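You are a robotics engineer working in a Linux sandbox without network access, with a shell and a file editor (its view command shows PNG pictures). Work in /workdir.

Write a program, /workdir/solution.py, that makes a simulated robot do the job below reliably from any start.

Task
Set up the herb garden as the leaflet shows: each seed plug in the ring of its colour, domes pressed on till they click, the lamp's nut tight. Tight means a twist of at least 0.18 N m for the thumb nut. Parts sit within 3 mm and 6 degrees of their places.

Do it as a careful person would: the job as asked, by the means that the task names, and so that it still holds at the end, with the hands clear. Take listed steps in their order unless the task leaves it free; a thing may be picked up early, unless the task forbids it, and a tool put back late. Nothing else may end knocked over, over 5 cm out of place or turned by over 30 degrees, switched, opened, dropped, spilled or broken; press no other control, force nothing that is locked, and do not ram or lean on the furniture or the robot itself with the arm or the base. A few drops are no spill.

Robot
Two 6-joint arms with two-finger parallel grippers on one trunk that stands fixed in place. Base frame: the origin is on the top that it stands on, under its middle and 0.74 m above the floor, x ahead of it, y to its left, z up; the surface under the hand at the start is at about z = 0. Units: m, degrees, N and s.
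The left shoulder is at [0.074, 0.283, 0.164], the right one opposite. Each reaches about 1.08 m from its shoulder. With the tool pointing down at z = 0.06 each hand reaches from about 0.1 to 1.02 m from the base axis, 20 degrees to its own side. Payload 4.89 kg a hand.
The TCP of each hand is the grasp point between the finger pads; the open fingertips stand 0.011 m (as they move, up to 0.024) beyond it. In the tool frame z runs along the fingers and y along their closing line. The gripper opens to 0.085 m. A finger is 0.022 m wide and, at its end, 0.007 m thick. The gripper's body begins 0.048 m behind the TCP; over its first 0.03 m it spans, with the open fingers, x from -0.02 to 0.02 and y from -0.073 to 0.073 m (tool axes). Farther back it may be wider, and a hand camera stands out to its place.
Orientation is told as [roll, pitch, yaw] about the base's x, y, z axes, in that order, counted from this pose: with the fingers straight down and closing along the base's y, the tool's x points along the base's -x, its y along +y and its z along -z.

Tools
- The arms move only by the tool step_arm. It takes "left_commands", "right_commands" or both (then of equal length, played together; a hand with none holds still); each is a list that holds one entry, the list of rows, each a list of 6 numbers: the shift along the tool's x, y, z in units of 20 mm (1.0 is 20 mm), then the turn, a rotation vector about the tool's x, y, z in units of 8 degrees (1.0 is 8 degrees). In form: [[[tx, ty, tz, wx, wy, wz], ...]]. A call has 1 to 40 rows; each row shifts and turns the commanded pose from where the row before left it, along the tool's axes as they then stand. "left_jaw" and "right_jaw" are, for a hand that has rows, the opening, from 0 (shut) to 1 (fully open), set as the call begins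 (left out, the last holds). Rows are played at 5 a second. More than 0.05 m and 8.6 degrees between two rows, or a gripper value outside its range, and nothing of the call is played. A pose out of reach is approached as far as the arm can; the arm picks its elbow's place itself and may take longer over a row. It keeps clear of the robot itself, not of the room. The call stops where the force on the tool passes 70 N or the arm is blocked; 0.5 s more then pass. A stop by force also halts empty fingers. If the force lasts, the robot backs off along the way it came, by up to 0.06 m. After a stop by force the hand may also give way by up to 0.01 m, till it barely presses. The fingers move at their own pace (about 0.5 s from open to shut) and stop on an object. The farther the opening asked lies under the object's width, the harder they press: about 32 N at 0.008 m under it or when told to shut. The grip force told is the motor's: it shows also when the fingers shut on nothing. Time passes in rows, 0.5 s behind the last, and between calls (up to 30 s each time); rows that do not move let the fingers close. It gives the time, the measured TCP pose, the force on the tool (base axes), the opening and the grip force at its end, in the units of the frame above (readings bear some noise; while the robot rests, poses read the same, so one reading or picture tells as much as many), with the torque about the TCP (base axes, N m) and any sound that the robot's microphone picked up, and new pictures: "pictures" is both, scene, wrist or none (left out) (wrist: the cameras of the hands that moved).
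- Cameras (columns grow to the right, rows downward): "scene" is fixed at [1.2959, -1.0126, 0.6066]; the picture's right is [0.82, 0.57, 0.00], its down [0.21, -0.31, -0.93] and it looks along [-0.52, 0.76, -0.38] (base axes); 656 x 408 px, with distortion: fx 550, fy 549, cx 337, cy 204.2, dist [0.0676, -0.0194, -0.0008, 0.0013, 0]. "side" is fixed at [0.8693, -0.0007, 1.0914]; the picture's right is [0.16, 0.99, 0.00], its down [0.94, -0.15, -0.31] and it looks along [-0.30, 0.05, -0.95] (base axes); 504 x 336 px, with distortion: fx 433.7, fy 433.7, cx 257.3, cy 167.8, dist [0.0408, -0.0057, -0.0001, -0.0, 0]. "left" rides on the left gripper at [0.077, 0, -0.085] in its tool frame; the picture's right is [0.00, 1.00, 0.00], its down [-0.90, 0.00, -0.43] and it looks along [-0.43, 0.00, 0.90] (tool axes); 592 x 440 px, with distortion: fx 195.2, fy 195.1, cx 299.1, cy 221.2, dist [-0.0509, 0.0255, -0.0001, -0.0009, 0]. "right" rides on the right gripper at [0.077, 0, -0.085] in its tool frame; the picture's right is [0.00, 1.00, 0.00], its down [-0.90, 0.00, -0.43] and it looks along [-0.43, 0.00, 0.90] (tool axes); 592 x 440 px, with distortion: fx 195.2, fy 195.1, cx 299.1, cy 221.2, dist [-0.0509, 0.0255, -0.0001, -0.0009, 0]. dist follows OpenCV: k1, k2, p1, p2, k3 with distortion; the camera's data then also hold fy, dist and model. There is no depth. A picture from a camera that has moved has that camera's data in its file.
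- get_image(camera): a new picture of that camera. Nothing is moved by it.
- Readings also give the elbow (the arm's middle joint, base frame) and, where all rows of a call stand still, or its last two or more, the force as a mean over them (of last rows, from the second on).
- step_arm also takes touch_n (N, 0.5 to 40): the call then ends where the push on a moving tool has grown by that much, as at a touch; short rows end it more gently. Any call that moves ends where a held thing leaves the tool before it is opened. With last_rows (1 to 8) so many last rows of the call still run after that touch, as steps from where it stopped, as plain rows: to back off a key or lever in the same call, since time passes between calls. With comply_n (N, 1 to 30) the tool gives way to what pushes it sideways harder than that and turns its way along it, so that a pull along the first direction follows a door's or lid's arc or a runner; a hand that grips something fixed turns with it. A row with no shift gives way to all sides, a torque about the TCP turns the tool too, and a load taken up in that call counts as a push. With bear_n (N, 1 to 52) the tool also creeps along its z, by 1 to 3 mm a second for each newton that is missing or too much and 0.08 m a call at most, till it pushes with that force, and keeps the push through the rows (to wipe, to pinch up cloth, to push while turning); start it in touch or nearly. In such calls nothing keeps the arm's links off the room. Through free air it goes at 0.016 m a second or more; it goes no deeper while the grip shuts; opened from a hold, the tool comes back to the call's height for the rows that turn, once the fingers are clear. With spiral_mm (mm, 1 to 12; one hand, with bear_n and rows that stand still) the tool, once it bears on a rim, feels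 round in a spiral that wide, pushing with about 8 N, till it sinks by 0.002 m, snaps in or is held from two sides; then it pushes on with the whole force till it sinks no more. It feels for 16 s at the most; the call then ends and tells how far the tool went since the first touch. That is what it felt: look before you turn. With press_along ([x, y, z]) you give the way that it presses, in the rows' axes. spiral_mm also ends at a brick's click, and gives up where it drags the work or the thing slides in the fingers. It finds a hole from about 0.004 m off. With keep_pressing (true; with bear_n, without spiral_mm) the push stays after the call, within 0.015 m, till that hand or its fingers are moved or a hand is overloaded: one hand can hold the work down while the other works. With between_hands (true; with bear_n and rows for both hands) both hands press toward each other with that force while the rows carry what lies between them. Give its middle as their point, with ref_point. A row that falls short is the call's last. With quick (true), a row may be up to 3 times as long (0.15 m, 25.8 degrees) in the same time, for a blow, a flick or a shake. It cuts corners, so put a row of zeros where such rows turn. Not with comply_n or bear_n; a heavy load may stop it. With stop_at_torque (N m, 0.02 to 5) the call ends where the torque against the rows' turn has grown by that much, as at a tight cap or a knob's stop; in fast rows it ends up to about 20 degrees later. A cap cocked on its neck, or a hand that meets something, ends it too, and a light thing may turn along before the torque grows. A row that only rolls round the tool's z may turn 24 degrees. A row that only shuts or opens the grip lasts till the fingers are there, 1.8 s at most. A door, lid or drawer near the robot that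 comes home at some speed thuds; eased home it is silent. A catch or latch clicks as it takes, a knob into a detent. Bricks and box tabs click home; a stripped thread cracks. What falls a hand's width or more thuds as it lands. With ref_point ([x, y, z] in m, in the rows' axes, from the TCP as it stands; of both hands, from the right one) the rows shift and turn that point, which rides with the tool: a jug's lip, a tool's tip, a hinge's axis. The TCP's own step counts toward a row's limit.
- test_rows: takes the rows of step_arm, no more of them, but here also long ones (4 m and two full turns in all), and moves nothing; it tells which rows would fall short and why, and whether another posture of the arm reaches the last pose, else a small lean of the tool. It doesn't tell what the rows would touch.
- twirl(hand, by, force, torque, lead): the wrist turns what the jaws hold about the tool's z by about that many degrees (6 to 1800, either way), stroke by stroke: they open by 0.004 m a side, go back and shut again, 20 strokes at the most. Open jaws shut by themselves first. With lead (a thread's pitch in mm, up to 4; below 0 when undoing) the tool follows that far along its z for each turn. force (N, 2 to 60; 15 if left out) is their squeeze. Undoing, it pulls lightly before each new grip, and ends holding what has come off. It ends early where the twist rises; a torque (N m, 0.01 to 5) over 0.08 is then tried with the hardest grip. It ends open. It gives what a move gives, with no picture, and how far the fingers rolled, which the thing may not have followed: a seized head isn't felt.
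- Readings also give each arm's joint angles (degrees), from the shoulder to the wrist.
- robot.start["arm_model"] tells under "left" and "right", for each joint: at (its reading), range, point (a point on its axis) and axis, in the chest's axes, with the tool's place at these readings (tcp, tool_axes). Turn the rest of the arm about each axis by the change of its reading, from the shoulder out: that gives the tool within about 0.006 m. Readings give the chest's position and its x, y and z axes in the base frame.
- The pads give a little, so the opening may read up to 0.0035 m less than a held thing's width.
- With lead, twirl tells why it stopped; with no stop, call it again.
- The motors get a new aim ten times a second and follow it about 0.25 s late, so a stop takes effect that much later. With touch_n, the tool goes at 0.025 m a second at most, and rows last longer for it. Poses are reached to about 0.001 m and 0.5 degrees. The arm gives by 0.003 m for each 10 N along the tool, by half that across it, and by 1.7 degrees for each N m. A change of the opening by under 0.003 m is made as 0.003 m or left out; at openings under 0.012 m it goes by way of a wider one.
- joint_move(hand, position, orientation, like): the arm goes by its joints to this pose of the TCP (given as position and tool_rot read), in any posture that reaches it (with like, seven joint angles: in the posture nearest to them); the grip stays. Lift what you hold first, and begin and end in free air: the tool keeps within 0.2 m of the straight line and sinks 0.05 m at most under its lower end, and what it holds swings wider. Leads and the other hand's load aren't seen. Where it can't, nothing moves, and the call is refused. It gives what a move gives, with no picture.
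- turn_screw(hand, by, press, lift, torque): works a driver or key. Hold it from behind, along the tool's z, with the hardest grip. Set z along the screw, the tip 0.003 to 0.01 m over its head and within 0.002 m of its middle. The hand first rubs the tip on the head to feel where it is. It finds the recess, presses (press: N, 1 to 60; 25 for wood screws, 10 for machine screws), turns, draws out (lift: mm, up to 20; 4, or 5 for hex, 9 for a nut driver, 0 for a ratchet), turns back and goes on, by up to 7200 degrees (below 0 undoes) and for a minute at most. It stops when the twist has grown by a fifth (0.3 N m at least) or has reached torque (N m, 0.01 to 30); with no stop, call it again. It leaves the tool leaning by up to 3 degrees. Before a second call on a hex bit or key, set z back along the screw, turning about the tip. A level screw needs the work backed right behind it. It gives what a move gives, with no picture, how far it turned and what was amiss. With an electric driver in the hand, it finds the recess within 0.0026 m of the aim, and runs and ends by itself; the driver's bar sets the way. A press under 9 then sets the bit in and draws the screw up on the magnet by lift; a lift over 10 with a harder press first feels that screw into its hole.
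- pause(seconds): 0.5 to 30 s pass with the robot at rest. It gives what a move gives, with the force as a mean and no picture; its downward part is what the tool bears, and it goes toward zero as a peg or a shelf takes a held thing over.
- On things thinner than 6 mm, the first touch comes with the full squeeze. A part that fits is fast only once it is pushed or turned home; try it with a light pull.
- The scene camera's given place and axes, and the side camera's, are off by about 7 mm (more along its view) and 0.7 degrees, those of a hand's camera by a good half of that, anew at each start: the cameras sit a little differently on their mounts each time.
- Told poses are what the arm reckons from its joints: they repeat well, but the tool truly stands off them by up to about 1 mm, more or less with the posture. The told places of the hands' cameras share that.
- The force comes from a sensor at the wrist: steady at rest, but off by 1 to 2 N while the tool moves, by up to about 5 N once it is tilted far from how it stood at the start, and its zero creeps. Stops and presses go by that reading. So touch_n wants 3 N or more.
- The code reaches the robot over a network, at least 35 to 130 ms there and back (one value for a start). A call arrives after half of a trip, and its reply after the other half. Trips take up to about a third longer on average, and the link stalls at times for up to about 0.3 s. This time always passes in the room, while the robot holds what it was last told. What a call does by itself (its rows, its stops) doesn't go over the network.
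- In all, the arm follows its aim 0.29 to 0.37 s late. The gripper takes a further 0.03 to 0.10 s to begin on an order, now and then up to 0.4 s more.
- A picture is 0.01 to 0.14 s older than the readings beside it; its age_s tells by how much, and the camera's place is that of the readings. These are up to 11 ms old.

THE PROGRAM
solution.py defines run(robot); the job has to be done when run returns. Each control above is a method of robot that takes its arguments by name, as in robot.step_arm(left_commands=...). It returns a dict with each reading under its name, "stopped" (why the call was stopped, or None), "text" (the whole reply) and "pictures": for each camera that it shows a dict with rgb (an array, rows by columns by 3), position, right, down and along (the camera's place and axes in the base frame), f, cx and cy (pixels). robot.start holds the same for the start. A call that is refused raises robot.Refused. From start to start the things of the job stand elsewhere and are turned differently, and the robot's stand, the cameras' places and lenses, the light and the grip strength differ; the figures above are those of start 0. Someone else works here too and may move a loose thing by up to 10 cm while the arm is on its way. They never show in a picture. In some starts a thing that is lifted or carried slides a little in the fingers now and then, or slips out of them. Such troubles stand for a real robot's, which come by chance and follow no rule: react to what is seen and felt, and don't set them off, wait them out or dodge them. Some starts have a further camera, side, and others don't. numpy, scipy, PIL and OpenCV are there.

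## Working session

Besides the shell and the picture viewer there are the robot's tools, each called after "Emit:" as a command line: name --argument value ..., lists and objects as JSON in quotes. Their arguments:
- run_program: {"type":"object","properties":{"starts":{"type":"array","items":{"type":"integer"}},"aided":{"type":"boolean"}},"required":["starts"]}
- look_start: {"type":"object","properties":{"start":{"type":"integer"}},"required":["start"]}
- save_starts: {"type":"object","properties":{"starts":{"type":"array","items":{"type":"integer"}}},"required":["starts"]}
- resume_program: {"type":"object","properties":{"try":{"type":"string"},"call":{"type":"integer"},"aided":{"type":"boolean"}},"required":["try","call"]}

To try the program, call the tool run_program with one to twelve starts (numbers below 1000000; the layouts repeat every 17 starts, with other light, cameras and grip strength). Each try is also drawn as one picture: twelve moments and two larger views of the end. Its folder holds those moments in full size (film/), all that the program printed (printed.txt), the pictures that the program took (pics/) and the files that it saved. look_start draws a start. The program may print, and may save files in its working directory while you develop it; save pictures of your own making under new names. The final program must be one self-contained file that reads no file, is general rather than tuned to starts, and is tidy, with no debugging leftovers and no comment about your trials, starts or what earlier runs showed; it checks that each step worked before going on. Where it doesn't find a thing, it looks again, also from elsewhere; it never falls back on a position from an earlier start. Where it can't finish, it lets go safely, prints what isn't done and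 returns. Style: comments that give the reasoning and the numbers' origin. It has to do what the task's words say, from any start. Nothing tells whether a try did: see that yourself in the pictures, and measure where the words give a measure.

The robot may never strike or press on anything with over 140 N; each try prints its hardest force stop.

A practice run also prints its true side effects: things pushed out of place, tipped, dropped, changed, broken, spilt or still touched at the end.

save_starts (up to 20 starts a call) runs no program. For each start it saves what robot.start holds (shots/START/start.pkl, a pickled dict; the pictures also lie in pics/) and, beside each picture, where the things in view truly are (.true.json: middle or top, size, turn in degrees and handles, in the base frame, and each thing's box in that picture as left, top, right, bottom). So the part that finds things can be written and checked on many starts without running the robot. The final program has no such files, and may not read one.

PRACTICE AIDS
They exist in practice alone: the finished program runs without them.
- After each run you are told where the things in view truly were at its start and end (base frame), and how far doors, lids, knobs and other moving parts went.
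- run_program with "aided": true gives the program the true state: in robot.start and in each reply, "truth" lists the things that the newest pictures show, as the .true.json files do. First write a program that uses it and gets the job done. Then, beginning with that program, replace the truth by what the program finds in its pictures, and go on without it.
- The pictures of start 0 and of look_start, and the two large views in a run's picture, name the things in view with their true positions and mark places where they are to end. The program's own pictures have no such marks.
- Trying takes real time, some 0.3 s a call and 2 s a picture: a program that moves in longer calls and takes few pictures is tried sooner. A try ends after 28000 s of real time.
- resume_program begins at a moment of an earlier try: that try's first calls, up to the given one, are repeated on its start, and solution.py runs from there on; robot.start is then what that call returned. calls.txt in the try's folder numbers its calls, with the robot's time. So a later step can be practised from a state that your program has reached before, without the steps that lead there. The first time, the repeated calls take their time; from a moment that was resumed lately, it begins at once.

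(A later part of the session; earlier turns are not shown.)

View /workdir/tmp/a.png

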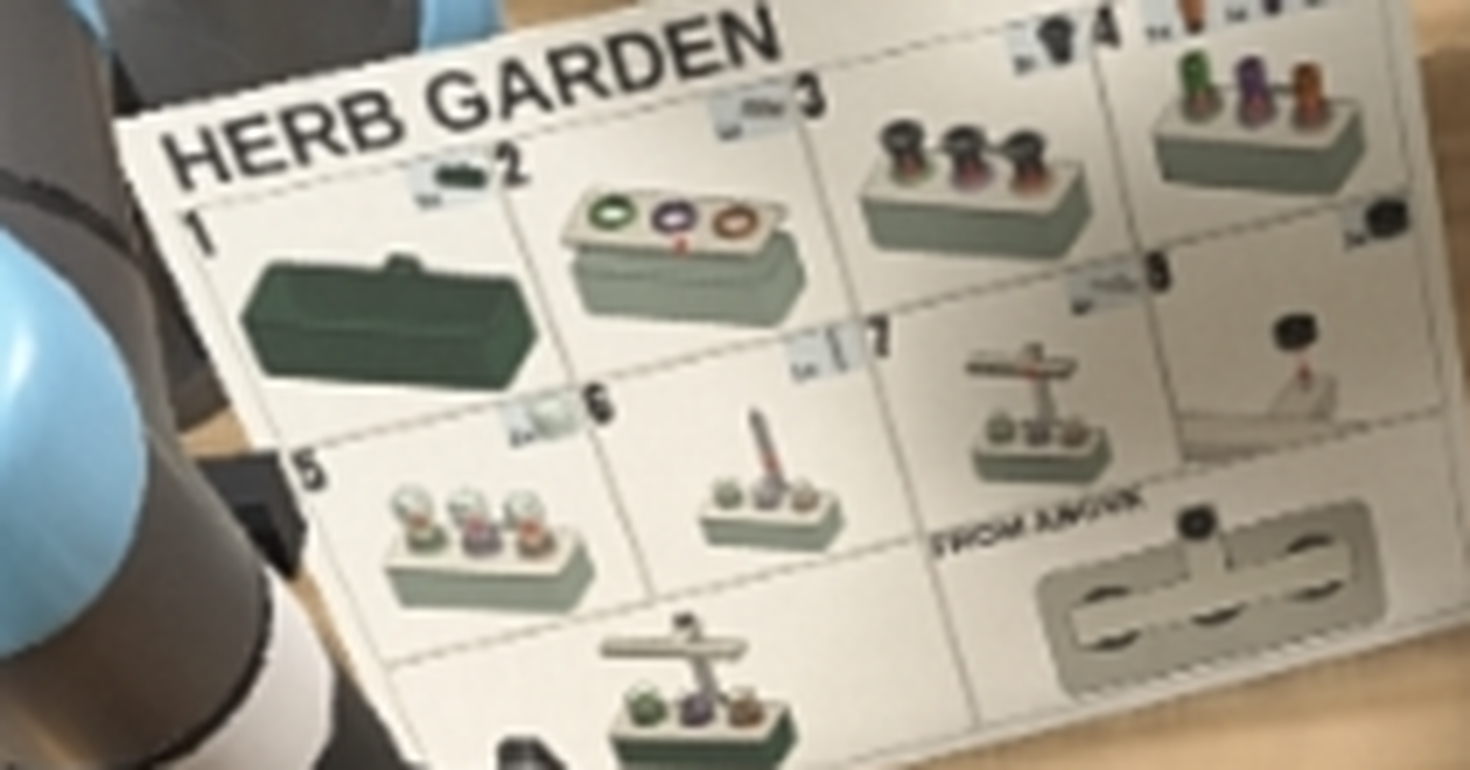

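View /workdir/tmp/b.png

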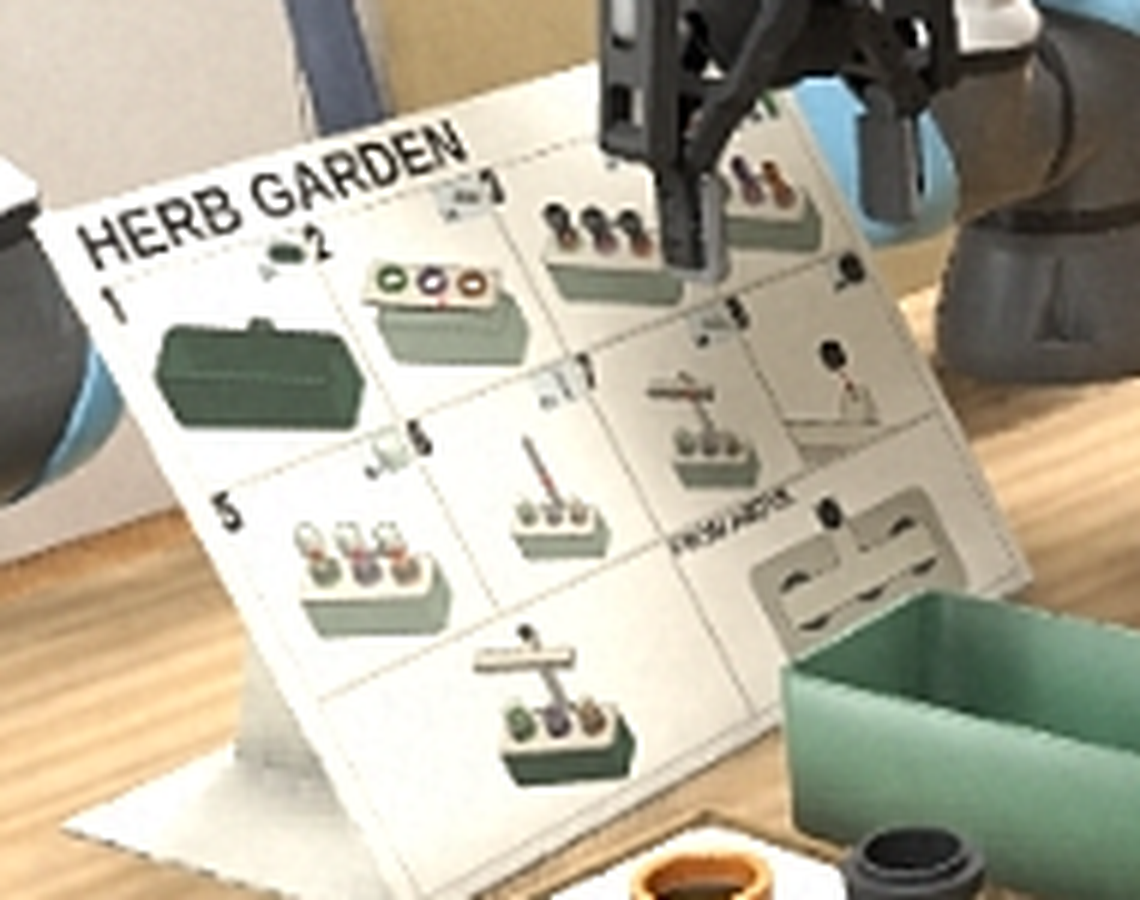

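```bash
cd /workdir; python3 -c "
import json,glob,pickle
for s in range(17):
    t=json.load(open(f'shots/{s}/pics/000_scene.true.json'))
    st=pickle.load(open(f'shots/{s}/start.pkl','rb'))
    d={}
    for x in t['things']: d.setdefault(x['name'],[]).append(x)
    f=lambda n:' '.join('(%.3f %.3f %4.0f)'%(x['centre'][0],x['centre'][1],x['yaw']) for x in d.get(n,[]))
    print(s,len(t['things']),'tank',f('herb tank'),'deck',f('planting deck'),'lamp',f('grow lamp'),'L',st['left_position'],'R',st['right_position'],st['left_tool_rot'],st['right_tool_rot'],st['chest position'],list(st['pictures']))
print(set((x['name'],tuple(x['size']),tuple(x['foot_top_z'])) for s in range(17) for x in json.load(open(f'shots/{s}/pics/000_scene.true.json'))['things']))
for s in range(17):
    st=pickle.load(open(f'shots/{s}/start.pkl','rb'))
    print(s,[(c,p['position'].round(2).tolist(),p['f'],p['rgb'].shape[:2]) for c,p in st['pictures'].items()])
"
python3 -c "
from PIL import Image
W,H=492,306
for k,rng in enumerate([range(1,10),range(10,17)]):
  m=Image.new('RGB',(W*3,H*3))
  for i,s in enumerate(rng):
    m.paste(Image.open(f'shots/{s}/pics/000_scene.png').resize((W,H)),((i%3)*W,(i//3)*H))
  m.save(f'tmp/m{k}.png')
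"
```

```text
0 16 tank (0.515 -0.074    7) deck (0.440 -0.315   90) lamp (0.465 0.305   89) L [0.6808, 0.3493, 0.2771] R [0.5092, -0.2356, 0.3015] [0.0, 0.0, 0.0] [0.0, 0.0, 0.0] [-0.0, 0.0001, 0.1642] ['scene', 'right', 'left', 'side']
1 16 tank (0.528 -0.111  166) deck (0.448 -0.425   96) lamp (0.459 0.196   91) L [0.5406, 0.15, 0.3485] R [0.5647, -0.3562, 0.2758] [0.0, 0.0, 0.1] [0.0, 0.0, 0.0] [-0.0001, 0.0001, 0.1639] ['scene', 'right', 'left', 'side']
2 16 tank (0.463 -0.093  -33) deck (0.386 -0.408   89) lamp (0.396 0.213   87) L [0.5404, 0.1508, 0.3663] R [0.5432, -0.3716, 0.3397] [0.0, 0.0, 0.1] [-0.2, -0.1, 0.1] [0.0, 0.0, 0.1639] ['scene', 'right', 'left', 'side']
3 16 tank (0.512 -0.121   90) deck (0.435 -0.431   92) lamp (0.447 0.212   89) L [0.5453, 0.1313, 0.2996] R [0.5159, -0.3143, 0.2832] [0.0, 0.0, 0.0] [0.0, 0.0, 0.1] [-0.0, 0.0001, 0.1641] ['scene', 'right', 'left', 'side']
4 16 tank (0.532 -0.114 -158) deck (0.453 -0.406   83) lamp (0.462 0.236   88) L [0.6477, 0.223, 0.2802] R [0.5019, -0.2508, 0.3337] [0.0, 0.0, 0.0] [0.0, 0.0, -0.1] [0.0002, 0.0001, 0.1638] ['scene', 'right', 'left', 'side']
5 16 tank (0.518 -0.142    7) deck (0.433 -0.432   92) lamp (0.464 0.227   90) L [0.5484, 0.1224, 0.2819] R [0.448, -0.337, 0.3296] [-0.3, 0.0, 0.5] [0.0, 0.0, 0.1] [0.0001, 0.0001, 0.164] ['scene', 'right', 'left', 'side']
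6 16 tank (0.518 -0.066 -152) deck (0.450 -0.376   90) lamp (0.442 0.254   90) L [0.5659, 0.2559, 0.2688] R [0.528, -0.1916, 0.3624] [0.0, -0.1, 0.1] [0.0, -0.1, -0.1] [0.0001, 0.0001, 0.164] ['scene', 'right', 'left', 'side']
7 16 tank (0.548 -0.097   16) deck (0.440 -0.395   85) lamp (0.445 0.195   84) L [0.5388, 0.157, 0.359] R [0.5327, -0.2713, 0.2669] [0.0, 0.0, 0.0] [0.0, 0.0, -0.1] [-0.0001, 0.0001, 0.1641] ['scene', 'right', 'left', 'side']
8 16 tank (0.549 -0.111 -172) deck (0.451 -0.407   84) lamp (0.460 0.191   94) L [0.5324, 0.1776, 0.3533] R [0.6049, -0.4356, 0.2816] [0.0, 0.0, 0.0] [0.0, 0.0, -0.1] [-0.0001, -0.0001, 0.164] ['scene', 'right', 'left', 'side']
9 16 tank (0.506 -0.037  158) deck (0.450 -0.315   87) lamp (0.447 0.288   84) L [0.6322, 0.312, 0.31] R [0.5204, -0.2101, 0.3196] [0.0, 0.0, 0.0] [0.0, 0.0, 0.0] [0.0, 0.0002, 0.164] ['scene', 'right', 'left', 'side']
10 16 tank (0.544 -0.144  -12) deck (0.441 -0.403   85) lamp (0.454 0.212   87) L [0.5292, 0.1867, 0.3264] R [0.5127, -0.3504, 0.2882] [0.0, 0.0, 0.0] [0.0, 0.0, 0.0] [0.0, -0.0001, 0.164] ['scene', 'right', 'left', 'side']
11 16 tank (0.530 -0.132 -154) deck (0.442 -0.414   88) lamp (0.443 0.216   98) L [0.5418, 0.1469, 0.2598] R [0.5085, -0.2369, 0.2769] [0.0, 0.0, 0.0] [0.0, -0.1, 0.0] [0.0, -0.0001, 0.164] ['scene', 'right', 'left', 'side']
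12 16 tank (0.482 -0.095   12) deck (0.391 -0.354   87) lamp (0.406 0.225   96) L [0.6355, 0.2608, 0.2608] R [0.407, -0.2441, 0.2871] [0.0, 0.1, 0.0] [0.0, 0.1, 0.0] [-0.0001, 0.0, 0.1639] ['scene', 'right', 'left', 'side']
13 16 tank (0.500 -0.055  -36) deck (0.396 -0.374   92) lamp (0.391 0.271   93) L [0.5283, 0.1893, 0.2863] R [0.5152, -0.2227, 0.2793] [0.0, -0.1, 0.0] [0.0, 0.0, 0.0] [0.0001, 0.0001, 0.1641] ['scene', 'right', 'left', 'side']
14 16 tank (0.546 -0.012  -47) deck (0.449 -0.319   89) lamp (0.436 0.295   90) L [0.5051, 0.2441, 0.2928] R [0.5399, -0.1514, 0.2721] [0.0, 0.0, 0.0] [0.0, 0.1, 0.0] [-0.0001, 0.0001, 0.1641] ['scene', 'right', 'left', 'side']
15 16 tank (0.521 -0.013   88) deck (0.451 -0.332   94) lamp (0.438 0.336   87) L [0.5966, 0.3445, 0.3306] R [0.6114, -0.2557, 0.3004] [0.0, -0.1, 0.1] [0.0, 0.0, 0.0] [-0.0001, -0.0002, 0.1639] ['scene', 'right', 'left', 'side']
16 16 tank (0.524 -0.069    8) deck (0.432 -0.401   90) lamp (0.433 0.242   88) L [0.54, 0.1525, 0.3285] R [0.5717, -0.2944, 0.3216] [0.0, 0.0, 0.1] [0.0, 0.0, 0.0] [-0.0001, 0.0002, 0.1642] ['scene', 'right', 'left', 'side']
{('planting deck', (0.26, 0.11, 0.021), (0.005, 0.026)), ('chive seed plug', (0.035, 0.035, 0.07), (0.005, 0.075)), ('catnip seed plug', (0.035, 0.035, 0.07), (0.005, 0.075)), ('herb tank', (0.26, 0.133, 0.075), (0.0, 0.075)), ('thumb nut', (0.029, 0.029, 0.016), (0.005, 0.021)), ('herb garden tray', (0.29, 0.29, 0.017), (0.0, 0.017)), ('net basket', (0.052, 0.052, 0.059), (0.005, 0.064)), ('basil seed plug', (0.035, 0.035, 0.07), (0.005, 0.075)), ('herb garden tray', (0.29, 0.29, 0.016), (0.0, 0.016)), ('grow lamp', (0.22, 0.093, 0.028), (0.005, 0.033)), ('lamp post', (0.022, 0.014, 0.227), (0.015, 0.029)), ('clear dome', (0.048, 0.048, 0.036), (0.005, 0.041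))}
0 [('scene', [1.3, -1.01, 0.61], 550.0, (408, 656)), ('right', [0.43, -0.24, 0.39], 195.2, (440, 592)), ('left', [0.6, 0.35, 0.36], 195.2, (440, 592)), ('side', [0.87, -0.0, 1.09], 433.7, (336, 504))]
1 [('scene', [1.03, -0.91, 0.44], 533.2, (408, 656)), ('right', [0.49, -0.36, 0.36], 195.2, (440, 592)), ('left', [0.46, 0.15, 0.43], 195.2, (440, 592)), ('side', [0.84, -0.06, 1.09], 396.7, (336, 504))]
2 [('scene', [1.26, -1.16, 0.48], 550.0, (408, 656)), ('right', [0.47, -0.37, 0.42], 195.2, (440, 592)), ('left', [0.46, 0.15, 0.45], 195.2, (440, 592)), ('side', [0.39, -0.1, 1.13], 414.1, (336, 504))]
3 [('scene', [0.9, -1.0, 0.33], 550.0, (408, 656)), ('right', [0.44, -0.32, 0.37], 195.2, (440, 592)), ('left', [0.47, 0.13, 0.38], 195.2, (440, 592)), ('side', [0.86, -0.24, 1.09], 437.2, (336, 504))]
4 [('scene', [1.23, -0.76, 0.47], 544.1, (408, 656)), ('right', [0.43, -0.25, 0.42], 195.2, (440, 592)), ('left', [0.57, 0.22, 0.36], 195.2, (440, 592)), ('side', [0.86, -0.13, 1.11], 404.7, (336, 504))]
5 [('scene', [1.2, -0.8, 0.4], 521.0, (408, 656)), ('right', [0.37, -0.34, 0.41], 195.2, (440, 592)), ('left', [0.47, 0.12, 0.37], 195.2, (440, 592)), ('side', [0.85, 0.12, 1.08], 305.6, (336, 504))]
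6 [('scene', [1.07, -0.84, 0.45], 527.4, (408, 656)), ('right', [0.45, -0.19, 0.45], 195.2, (440, 592)), ('left', [0.49, 0.26, 0.35], 195.2, (440, 592)), ('side', [0.95, -0.04, 1.07], 443.3, (336, 504))]
7 [('scene', [1.11, -0.83, 0.47], 537.5, (408, 656)), ('right', [0.46, -0.27, 0.35], 195.2, (440, 592)), ('left', [0.46, 0.16, 0.44], 195.2, (440, 592)), ('side', [0.89, -0.11, 1.08], 443.3, (336, 504))]
8 [('scene', [1.2, 0.91, 0.66], 550.0, (408, 656)), ('right', [0.53, -0.44, 0.37], 195.2, (440, 592)), ('left', [0.46, 0.18, 0.44], 195.2, (440, 592)), ('side', [0.76, -0.09, 1.1], 405.4, (336, 504))]
9 [('scene', [1.28, 0.57, 0.43], 550.0, (408, 656)), ('right', [0.44, -0.21, 0.4], 195.2, (440, 592)), ('left', [0.56, 0.31, 0.4], 195.2, (440, 592)), ('side', [0.92, -0.17, 1.43], 443.3, (336, 504))]
10 [('scene', [0.86, -0.97, 0.39], 518.4, (408, 656)), ('right', [0.44, -0.35, 0.37], 195.2, (440, 592)), ('left', [0.45, 0.19, 0.41], 195.2, (440, 592)), ('side', [0.79, 0.13, 1.07], 305.0, (336, 504))]
11 [('scene', [1.14, -0.76, 0.57], 515.2, (408, 656)), ('right', [0.43, -0.24, 0.36], 195.2, (440, 592)), ('left', [0.47, 0.15, 0.34], 195.2, (440, 592)), ('side', [0.9, -0.05, 1.09], 419.2, (336, 504))]
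12 [('scene', [1.05, -0.82, 0.32], 550.0, (408, 656)), ('right', [0.33, -0.24, 0.37], 195.2, (440, 592)), ('left', [0.56, 0.26, 0.35], 195.2, (440, 592)), ('side', [0.47, -0.09, 1.11], 301.5, (336, 504))]
13 [('scene', [1.05, 0.65, 0.56], 509.9, (408, 656)), ('right', [0.44, -0.22, 0.36], 195.2, (440, 592)), ('left', [0.45, 0.19, 0.37], 195.2, (440, 592)), ('side', [0.9, -0.1, 1.07], 422.8, (336, 504))]
14 [('scene', [1.02, 0.74, 0.48], 497.4, (408, 656)), ('right', [0.46, -0.15, 0.36], 195.2, (440, 592)), ('left', [0.43, 0.24, 0.38], 195.2, (440, 592)), ('side', [0.9, 0.06, 1.06], 377.7, (336, 504))]
15 [('scene', [0.84, 0.88, 0.47], 508.7, (408, 656)), ('right', [0.53, -0.26, 0.38], 195.2, (440, 592)), ('left', [0.52, 0.34, 0.41], 195.2, (440, 592)), ('side', [0.8, 0.14, 1.12], 330.7, (336, 504))]
16 [('scene', [0.95, -0.91, 0.48], 504.1, (408, 656)), ('right', [0.5, -0.29, 0.41], 195.2, (440, 592)), ('left', [0.46, 0.15, 0.41], 195.2, (440, 592)), ('side', [0.82, -0.15, 1.11], 395.2, (336, 504))]
```

View /workdir/tmp/m0.png

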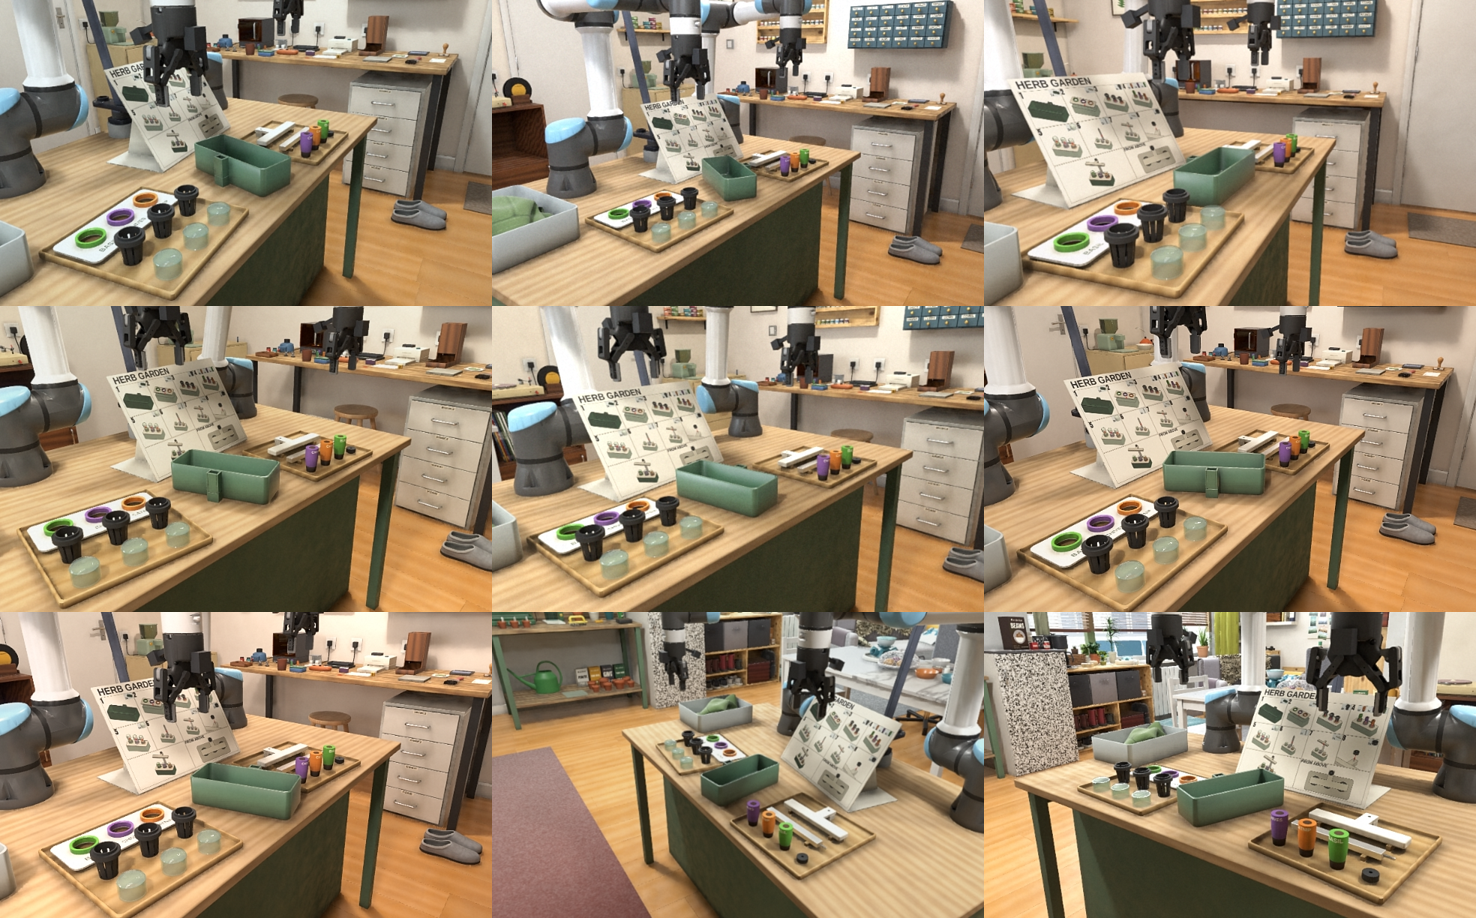

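View /workdir/tmp/m1.png

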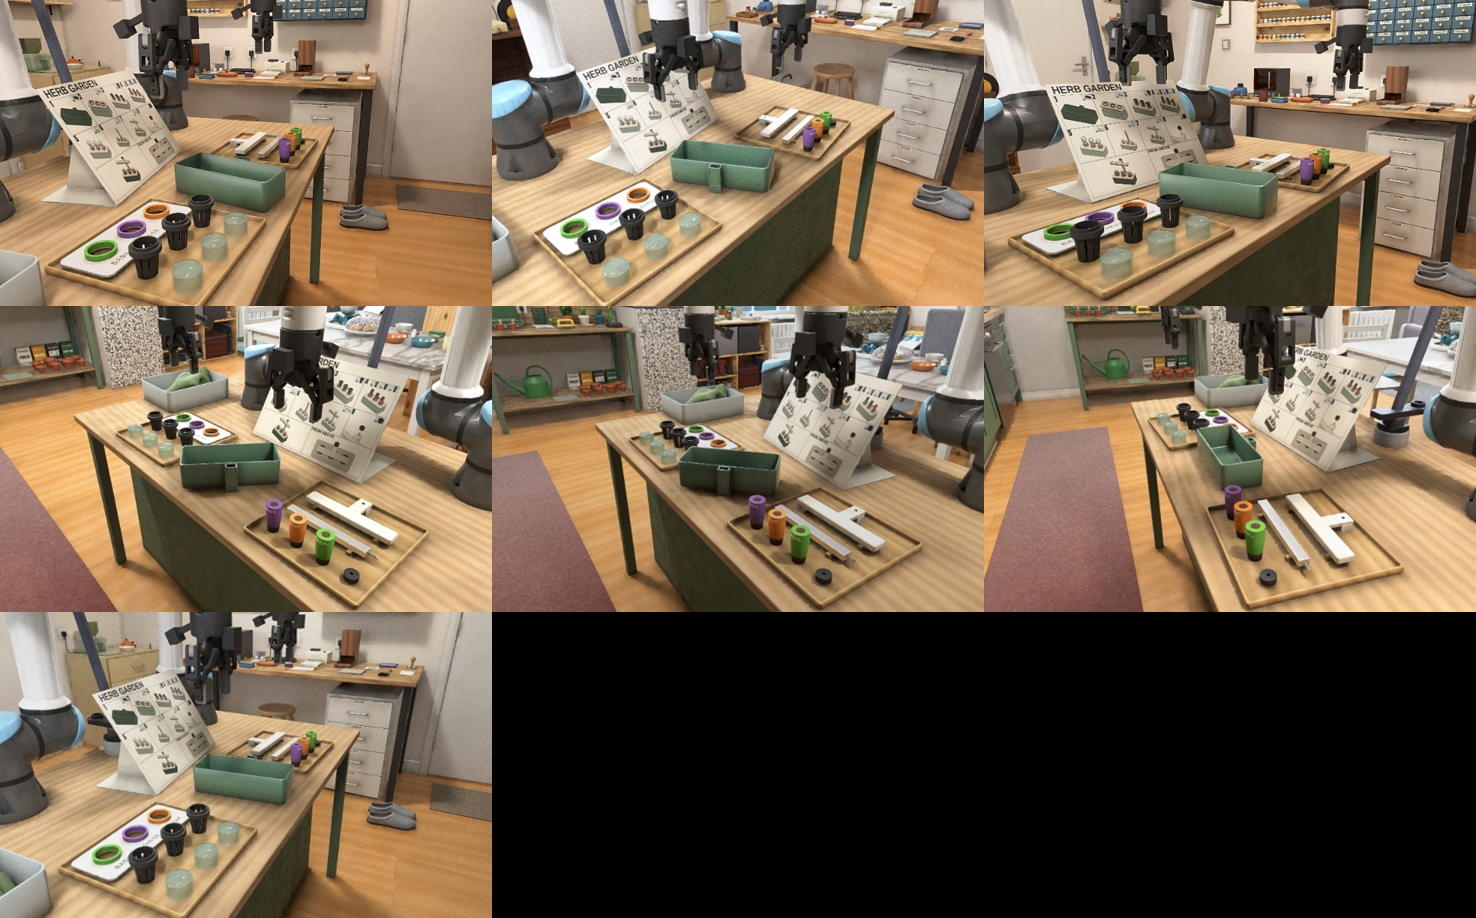

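```bash
cd /workdir; mkdir -p dev; cat > dev/base.py <<'EOF'
import numpy as np, pickle, time
from scipy.spatial.transform import Rotation as Rot
R0 = np.diag([-1.0, 1.0, -1.0])
def ori(yaw=0, pitch=0, roll=0):
    return Rot.from_euler('xyz', [roll, pitch, yaw], degrees=True).as_matrix() @ R0
def rpy(R):
    return Rot.from_matrix(R @ R0).as_euler('xyz', degrees=True)
def show(r, h):
    print('  t=%.1f'%r['t'], h, 'p', r[h+'_position'], 'rot', r[h+'_tool_rot'], 'F', r[h+'_ft_force'], 'M', r[h+'_moment'], 'w', r[h+'_width'], 'g', r[h+'_finger_force'], 'stop', r['stopped'])
class Arm:
    def __init__(s, robot, h):
        s.robot, s.h = robot, h
        s.take(robot.start)
    def take(s, r):
        s.r = r
        s.p = np.array(r[s.h+'_position']); a = r[s.h+'_tool_rot']; s.R = ori(a[2], a[1], a[0])
    def rows(s, p, R, step=0.04, turn=8.0):
        rv = Rot.from_matrix(s.R.T @ R).as_rotvec()
        n = int(max(1, np.ceil(np.linalg.norm(p - s.p)/step), np.ceil(np.degrees(np.linalg.norm(rv))/turn)))
        out = []
        for i in range(n):
            Ri = s.R @ Rot.from_rotvec(rv*i/n).as_matrix()
            out.append([*(Ri.T @ (p - s.p)/n/0.02), *(np.degrees(rv)/n/8)])
        return [[float(v) for v in r] for r in out]
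    def step(s, rows, jaw=None, **kw):
        a = {s.h+'_commands': [rows]}
        if jaw is not None: a[s.h+'_jaw'] = float(np.clip(jaw/0.085, 0, 1))
        r = s.robot.step_arm(**a, **kw)
        s.take(r); show(r, s.h)
        extra = [l for l in r['text'].split('\n') if not l.startswith(('left_','right_','chest','t:'))]
        if extra: print('    ', extra)
        return r
    def go(s, p=None, R=None, jaw=None, step=0.04, turn=8.0, still=0, **kw):
        p = s.p if p is None else np.array(p, float); R = s.R if R is None else R
        rows = s.rows(p, R, step, turn) + [[0.0]*6]*still
        while len(rows) > 40:
            s.step(rows[:40], jaw); rows = rows[40:]
        return s.step(rows, jaw, **kw)
    def snap(s):
        return s.robot.get_image(camera=s.h)
def things(r):
    d = {}
    for t in r['truth']: d.setdefault(t['name'], []).append(t)
    return d
EOF
cat > dev/e1.py <<'EOF'
def run(robot):
    print(type(robot.start['truth']), [m for m in dir(robot) if not m.startswith('_')])
    T = things(robot.start)
    L, Rr = Arm(robot, 'left'), Arm(robot, 'right')
    def look(a, p, R):
        a.go(p, R, still=1); r = a.snap(); return r
    # right hand: deck, baskets, domes
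    r = look(Rr, [0.46, -0.315, 0.12], ori(0, 12))
    print(r.keys(), r['text'])
    look(Rr, [0.46, -0.315, 0.07], ori(0, 0))
    Rr.go([0.50, -0.315, 0.12], ori(0, 0))
    look(Rr, [0.545, -0.315, 0.09], ori(0, 0))
    look(Rr, [0.63, -0.315, 0.09], ori(0, 0))
    Rr.go([0.68, -0.315, 0.12], ori(90, 0))
    look(Rr, [0.613, -0.40, 0.085], ori(90, -25))
    look(Rr, [0.54, -0.40, 0.10], ori(90, -25))
    Rr.go([0.54, -0.30, 0.2], ori(90, 0))
    look(Rr, [0.515, -0.02, 0.12], ori(97, 10))
    look(Rr, [0.515, -0.074, 0.14], ori(7, 10))
    Rr.go([0.50, -0.15, 0.25], ori(-90, 0))
    look(Rr, [0.38, -0.12, 0.17], ori(-150, -20))
    Rr.go([0.50, -0.15, 0.3], ori(-90, 0))
    Rr.go([0.50, -0.40, 0.3], ori(0, 0))
    # left hand
    look(L, [0.64, 0.30, 0.12], ori(0, 0))
    look(L, [0.65, 0.40, 0.07], ori(0, 0))
    L.go([0.56, 0.30, 0.14], ori(0, 0))
    look(L, [0.56, 0.30, 0.08], ori(0, 0))
    look(L, [0.46, 0.30, 0.07], ori(0, 10))
    look(L, [0.46, 0.30, 0.06], ori(0, -25))
    L.go([0.5, 0.36, 0.12], ori(-90, 0))
    look(L, [0.52, 0.40, 0.06], ori(-90, -25))
    L.go([0.5, 0.2, 0.2], ori(-90, 0))
    look(L, [0.515, 0.0, 0.11], ori(-83, -20))
    look(L, [0.515, -0.03, 0.10], ori(-83, 10))
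    L.go([0.5, 0.3, 0.3], ori(0, 0))
EOF
cat dev/base.py dev/e1.py > solution.py
```

```text
(no output)
```

Emit:
run_program --starts '[0]' --aided true

```text
start 0: the program ran to its end; ended at 58 s after 44 calls; force stops 0; side effects: none; picture: runs/002_start0/film.png
truly, at the start (base frame, m): herb tank middle [0.515, -0.074, 0.038], turned 7.0 degrees; planting deck middle [0.44, -0.315, 0.016], turned 90.0 degrees; net basket middle [0.537, -0.405, 0.035], turned 90.0 degrees; basil seed plug middle [0.636, 0.336, 0.04], turned 89.0 degrees; net basket middle [0.537, -0.315, 0.035], turned 90.0 degrees; chive seed plug middle [0.634, 0.201, 0.04], turned 89.0 degrees; net basket middle [0.537, -0.225, 0.035], turned 90.0 degrees; catnip seed plug middle [0.635, 0.268, 0.04], turned 89.0 degrees; lamp post middle [0.566, 0.303, 0.022], turned 179.0 degrees; grow lamp middle [0.465, 0.305, 0.019], turned 89.0 degrees; clear dome middle [0.613, -0.405, 0.023], turned 90.0 degrees; clear dome middle [0.613, -0.315, 0.023], turned 90.0 degrees; clear dome middle [0.613, -0.225, 0.023], turned 90.0 degrees; thumb nut middle [0.638, 0.401, 0.013], turned 89.0 degrees; herb garden tray middle [0.515, -0.315, 0.008], turned 90.0 degrees; herb garden tray middle [0.544, 0.303, 0.009], turned 89.0 degrees
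truly, at the end (base frame, m): herb tank middle [0.515, -0.074, 0.038], turned 7.0 degrees; planting deck middle [0.44, -0.315, 0.016], turned 90.0 degrees; net basket middle [0.537, -0.405, 0.035], turned 90.0 degrees; basil seed plug middle [0.622, 0.376, 0.022], turned -136.0 degrees; net basket middle [0.537, -0.315, 0.035], turned 90.0 degrees; chive seed plug middle [0.634, 0.201, 0.04], turned 89.0 degrees; net basket middle [0.537, -0.225, 0.035], turned 90.0 degrees; catnip seed plug middle [0.635, 0.268, 0.04], turned 89.0 degrees; lamp post middle [0.565, 0.303, 0.022], turned 179.0 degrees; grow lamp middle [0.465, 0.305, 0.019], turned 89.0 degrees; clear dome middle [0.613, -0.405, 0.023], turned 90.0 degrees; clear dome middle [0.613, -0.315, 0.023], turned 90.0 degrees; clear dome middle [0.613, -0.225, 0.023], turned 90.0 degrees; thumb nut middle [0.639, 0.402, 0.013], turned 91.0 degrees; herb garden tray middle [0.544, 0.303, 0.009], turned 89.0 degrees; herb garden tray middle [0.515, -0.315, 0.008], turned 90.0 degrees
g 0.0 stop None
     ["right joints allow a turn about the tool's z of: [190.0, -160.0]"]
  t=35.7 left p [0.6393, 0.2998, 0.1203] rot [0.0, 0.0, 0.0] F [0.8, 0.4, 0.5] M [-0.07, 0.11, 0.01] w 0.0851 g 0.1 stop None
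     ["left joints allow a turn about the tool's z of: [170.0, -170.0]"]
  t=37.3 left p [0.6521, 0.4031, 0.075] rot [-0.7, 0.0, 0.0] F [1.8, 4.9, 12.5] M [-0.29, 0.23, -0.02] w 0.0824 g 0.1 stop None
     ["left joints allow a turn about the tool's z of: [160.0, -180.0]"]
  t=38.9 left p [0.5581, 0.296, 0.1336] rot [0.8, 0.0, 0.0] F [0.1, 0.2, 0.0] M [-0.02, 0.03, 0.02] w 0.0851 g 0.0 stop None
     ["left joints allow a turn about the tool's z of: [170.0, -170.0]"]
  t=40.3 left p [0.5605, 0.2999, 0.0801] rot [-0.1, 0.3, 0.0] F [0.1, 0.3, 0.6] M [-0.05, 0.0, 0.02] w 0.0851 g 0.1 stop None
     ["left joints allow a turn about the tool's z of: [170.0, -170.0]"]
  t=41.9 left p [0.4599, 0.2994, 0.0696] rot [0.0, 9.8, 0.0] F [0.4, 0.7, 0.4] M [-0.07, 0.01, 0.04] w 0.0851 g 0.2 stop None
     ["left joints allow a turn about the tool's z of: [170.0, -170.0]"]
  t=44.0 left p [0.4603, 0.3, 0.06] rot [0.1, -25.1, -0.1] F [2.1, -2.5, -1.9] M [0.29, 0.19, 0.21] w 0.0851 g 0.1 stop None
     ["left joints allow a turn about the tool's z of: [170.0, -170.0]"]
  t=47.2 left p [0.4997, 0.3605, 0.1199] rot [-0.2, -0.1, -89.9] F [0.3, 0.3, 0.0] M [-0.04, 0.04, 0.01] w 0.0851 g 0.1 stop None
     ["left joints allow a turn about the tool's z of: [70.0, -270.0]"]
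  t=48.9 left p [0.5203, 0.4001, 0.0599] rot [0.1, -25.0, -90.0] F [0.8, 0.2, -2.1] M [-0.15, 0.05, -0.04] w 0.0851 g 0.0 stop None
     ["left joints allow a turn about the tool's z of: [50.0, -290.0]"]
  t=51.2 left p [0.4996, 0.1996, 0.2] rot [0.2, 0.4, -90.1] F [0.0, 0.2, -0.2] M [-0.04, 0.01, 0.01] w 0.0851 g 0.0 stop None
     ["left joints allow a turn about the tool's z of: [90.0, -250.0]"]
  t=53.3 left p [0.5147, -0.0002, 0.1109] rot [-0.1, -20.3, -82.8] F [0.7, 0.0, -1.9] M [-0.09, 0.04, -0.02] w 0.0851 g 0.0 stop None
     ["left joints allow a turn about the tool's z of: [110.0, -230.0]"]
  t=55.2 left p [0.5146, -0.0301, 0.1005] rot [-0.2, 10.0, -83.2] F [0.5, 0.6, 1.1] M [-0.11, 0.07, 0.03] w 0.0851 g 0.0 stop None
     ["left joints allow a turn about the tool's z of: [120.0, -220.0]"]
  t=58.2 left p [0.4995, 0.3005, 0.2993] rot [-0.5, -0.2, 0.2] F [0.5, -0.2, 0.0] M [0.02, 0.04, 0.01] w 0.0851 g 0.0 stop None
     ["left joints allow a turn about the tool's z of: [170.0, -170.0]"]
```

```bash
cd /workdir; ls runs/002_start0 runs/002_start0/pics | head -90; head -c 3500 runs/002_start0/printed.txt; cat > dev/mont.py <<'EOF'
import sys
from PIL import Image, ImageDraw
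def mont(files, out, cols=3, scale=1.0, crop=None):
    ims=[Image.open(f).convert('RGB') for f in files]
    if crop: ims=[i.crop(crop) for i in ims]
    w,h=max(i.width for i in ims),max(i.height for i in ims)
    w,h=int(w*scale),int(h*scale)
    rows=(len(ims)+cols-1)//cols
    m=Image.new('RGB',(w*cols,h*rows))
    for k,(i,f) in enumerate(zip(ims,files)):
        i=i.resize((int(i.width*scale),int(i.height*scale)),Image.LANCZOS)
        ImageDraw.Draw(i).text((3,3),f.split('/')[-1],fill=(255,255,0))
        m.paste(i,((k%cols)*w,(k//cols)*h))
    m.save(out)
if __name__=='__main__':
    out,cols,scale,crop=sys.argv[1],int(sys.argv[2]),float(sys.argv[3]),sys.argv[4]
    mont(sys.argv[5:],out,cols,scale,None if crop=='-' else tuple(map(int,crop.split(','))))
EOF
```

```text
runs/002_start0:
calls.txt
film
film.png
pics
printed.txt
solution.py

runs/002_start0/pics:
000_left.json
000_left.png
000_right.json
000_right.png
000_scene.json
000_scene.png
000_side.json
000_side.png
002_right.json
002_right.png
004_right.json
004_right.png
008_right.json
008_right.png
010_right.json
010_right.png
014_right.json
014_right.png
016_right.json
016_right.png
020_right.json
020_right.png
022_right.json
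022_right.png
026_right.json
026_right.png
032_left.json
032_left.png
034_left.json
034_left.png
037_left.json
037_left.png
040_left.json
040_left.png
042_left.json
042_left.png
046_left.json
046_left.png
050_left.json
050_left.png
052_left.json
052_left.png
<class 'list'> ['Refused', 'start']
  t=2.1 right p [0.4599, -0.3153, 0.1202] rot [0.0, 11.9, 0.0] F [-0.1, -0.6, 0.8] M [0.08, -0.02, -0.02] w 0.0851 g 0.1 stop None
     ["right joints allow a turn about the tool's z of: [170.0, -170.0]"]
dict_keys(['stopped', 'text', 'taken', 'truth', 'pictures']) taken
  t=3.6 right p [0.4597, -0.3139, 0.0697] rot [-0.1, 0.3, 0.0] F [-0.2, 0.1, 0.3] M [0.01, -0.02, 0.04] w 0.0851 g 0.1 stop None
     ["right joints allow a turn about the tool's z of: [180.0, -170.0]"]
  t=4.8 right p [0.5001, -0.3154, 0.1198] rot [0.2, -0.1, 0.0] F [0.0, 0.4, 0.0] M [-0.06, 0.0, 0.0] w 0.0851 g 0.0 stop None
     ["right joints allow a turn about the tool's z of: [180.0, -170.0]"]
  t=6.2 right p [0.5448, -0.3152, 0.0909] rot [0.2, -0.1, 0.0] F [-0.6, -0.1, 0.6] M [0.03, -0.06, 0.03] w 0.0851 g 0.0 stop None
     ["right joints allow a turn about the tool's z of: [170.0, -170.0]"]
  t=7.8 right p [0.6301, -0.315, 0.0898] rot [-0.2, 0.0, 0.0] F [0.2, -0.1, 0.6] M [-0.01, 0.05, 0.02] w 0.0851 g 0.2 stop None
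     ["right joints allow a turn about the tool's z of: [170.0, -170.0]"]
  t=11.1 right p [0.6805, -0.3152, 0.1196] rot [0.0, 0.0, 90.1] F [0.4, 0.3, 0.2] M [-0.05, 0.08, 0.0] w 0.0851 g 0.0 stop None
     ["right joints allow a turn about the tool's z of: [260.0, -80.0]"]
  t=12.8 right p [0.6121, -0.4002, 0.0855] rot [-0.3, -25.0, 89.7] F [0.6, -0.7, -0.5] M [0.09, 0.07, 0.11] w 0.0851 g 0.0 stop None
     ["right joints allow a turn about the tool's z of: [290.0, -60.0]"]
  t=14.3 right p [0.5401, -0.3998, 0.1002] rot [0.3, -24.7, 90.0] F [1.2, -0.4, -0.5] M [0.06, 0.18, 0.12] w 0.0851 g 0.0 stop None
     ["right joints allow a turn about the tool's z of: [290.0, -50.0]"]
  t=15.9 right p [0.5398, -0.3004, 0.2001] rot [-0.1, -0.1, 90.0] F [0.4, 0.5, -0.1] M [-0.08, 0.06, 0.01] w 0.0851 g 0.1 stop None
     ["right joints allow a turn about the tool's z of: [260.0, -80.0]"]
  t=18.5 right p [0.514, -0.0196, 0.1208] rot [0.2, 9.8, 97.1] F [0.6, 0.2, 0.4] M [-0.01, 0.08, -0.03] w 0.0851 g 0.0 stop None
     ["right joints allow a turn about the tool's z of: [240.0, -110.0]"]
  t=21.9 right p [0.5151, -0.0748, 0.1402] rot [-0.1, 9.7, 7.1] F [-0.8, 0.1, 0.4] M [-0.01, -0.11, 0.0] w 0.0851 g 0.0 stop None
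     ["right joints allow a turn about the tool's z of: [160.0, -190.0]"]
  t=25.3 right p [0.5005, -0.1498, 0.2494] rot [-0.2, -0.1, -90.1] F [0.2, 0.4, -0.4] M [-0.05, 0.06, 0.01] w 0.0851 g 0.2 stop None
     ["right joints allow a turn about the tool's z of: [60.0, -280.0]"]
  t=28.0 right p [0.3807, -0.1213, 0.1706] rot [-0.6, -20.1, -149.5] F [-0.6, 0.3, 0.4] M [0.0, -0.06, 0.03] w 0.0851 g 0.1 stop None
     ["right joints allow a turn about the tool's z of: [0.0, -350.0]"]
  t=30.5 right p [0.4985, -0.1483, 0.3009] rot [0.2, -0.5, -90.4] F [0.1, 0.0, 0.1] M [0.02, 0.03, -0.01] w 0.0851 g 0.1 stop None
     ["right joints allow a turn about the tool's z of: [60.0, -280.0]"]
  t=33.7 right p [0.5001, -0.4, 0.2994] rot [0.2, -0.1, 0.1] F [0.2, 0.3, -0.4] M [-0.05, 0.07, 0.01] w 0.0851 g 0.0 stop None
     ["right joints allow a turn about the tool's z of: [190.0, -160.0]"]
  t=35.7 left p [0.6393, 0.2998, 0.1203] rot [0.0, 0.0, 0.0] F [0.8, 0.4, 0.5] M [-0.07, 0.11, 0.01] w 0.0851 g 0.1 stop None
     ["left joints allow a turn about the tool's z of: [170.0, -170.0]"]
  t=37.3 left p [0.6521, 0.4031, 0.075] rot [-0.7, 0.0, 0.0] F [1.8, 4.9, 12.5] M [-0.29, 0.23, -0.02] w 0.0824 g 0.1 stop None
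     ["left joi
```

```bash
cd /workdir; P=runs/002_start0/pics; python3 dev/mont.py tmp/a.png 2 1.6 60,0,540,280 $P/002_right.png $P/004_right.png $P/008_right.png $P/010_right.png $P/014_right.png $P/016_right.png;  python3 dev/mont.py tmp/b.png 2 1.6 60,0,540,280 $P/020_right.png $P/022_right.png $P/026_right.png $P/050_left.png $P/052_left.png; python3 dev/mont.py tmp/c.png 2 1.6 60,0,540,280 $P/032_left.png $P/034_left.png $P/037_left.png $P/040_left.png $P/042_left.png $P/046_left.png
```

```text
(no output)
```

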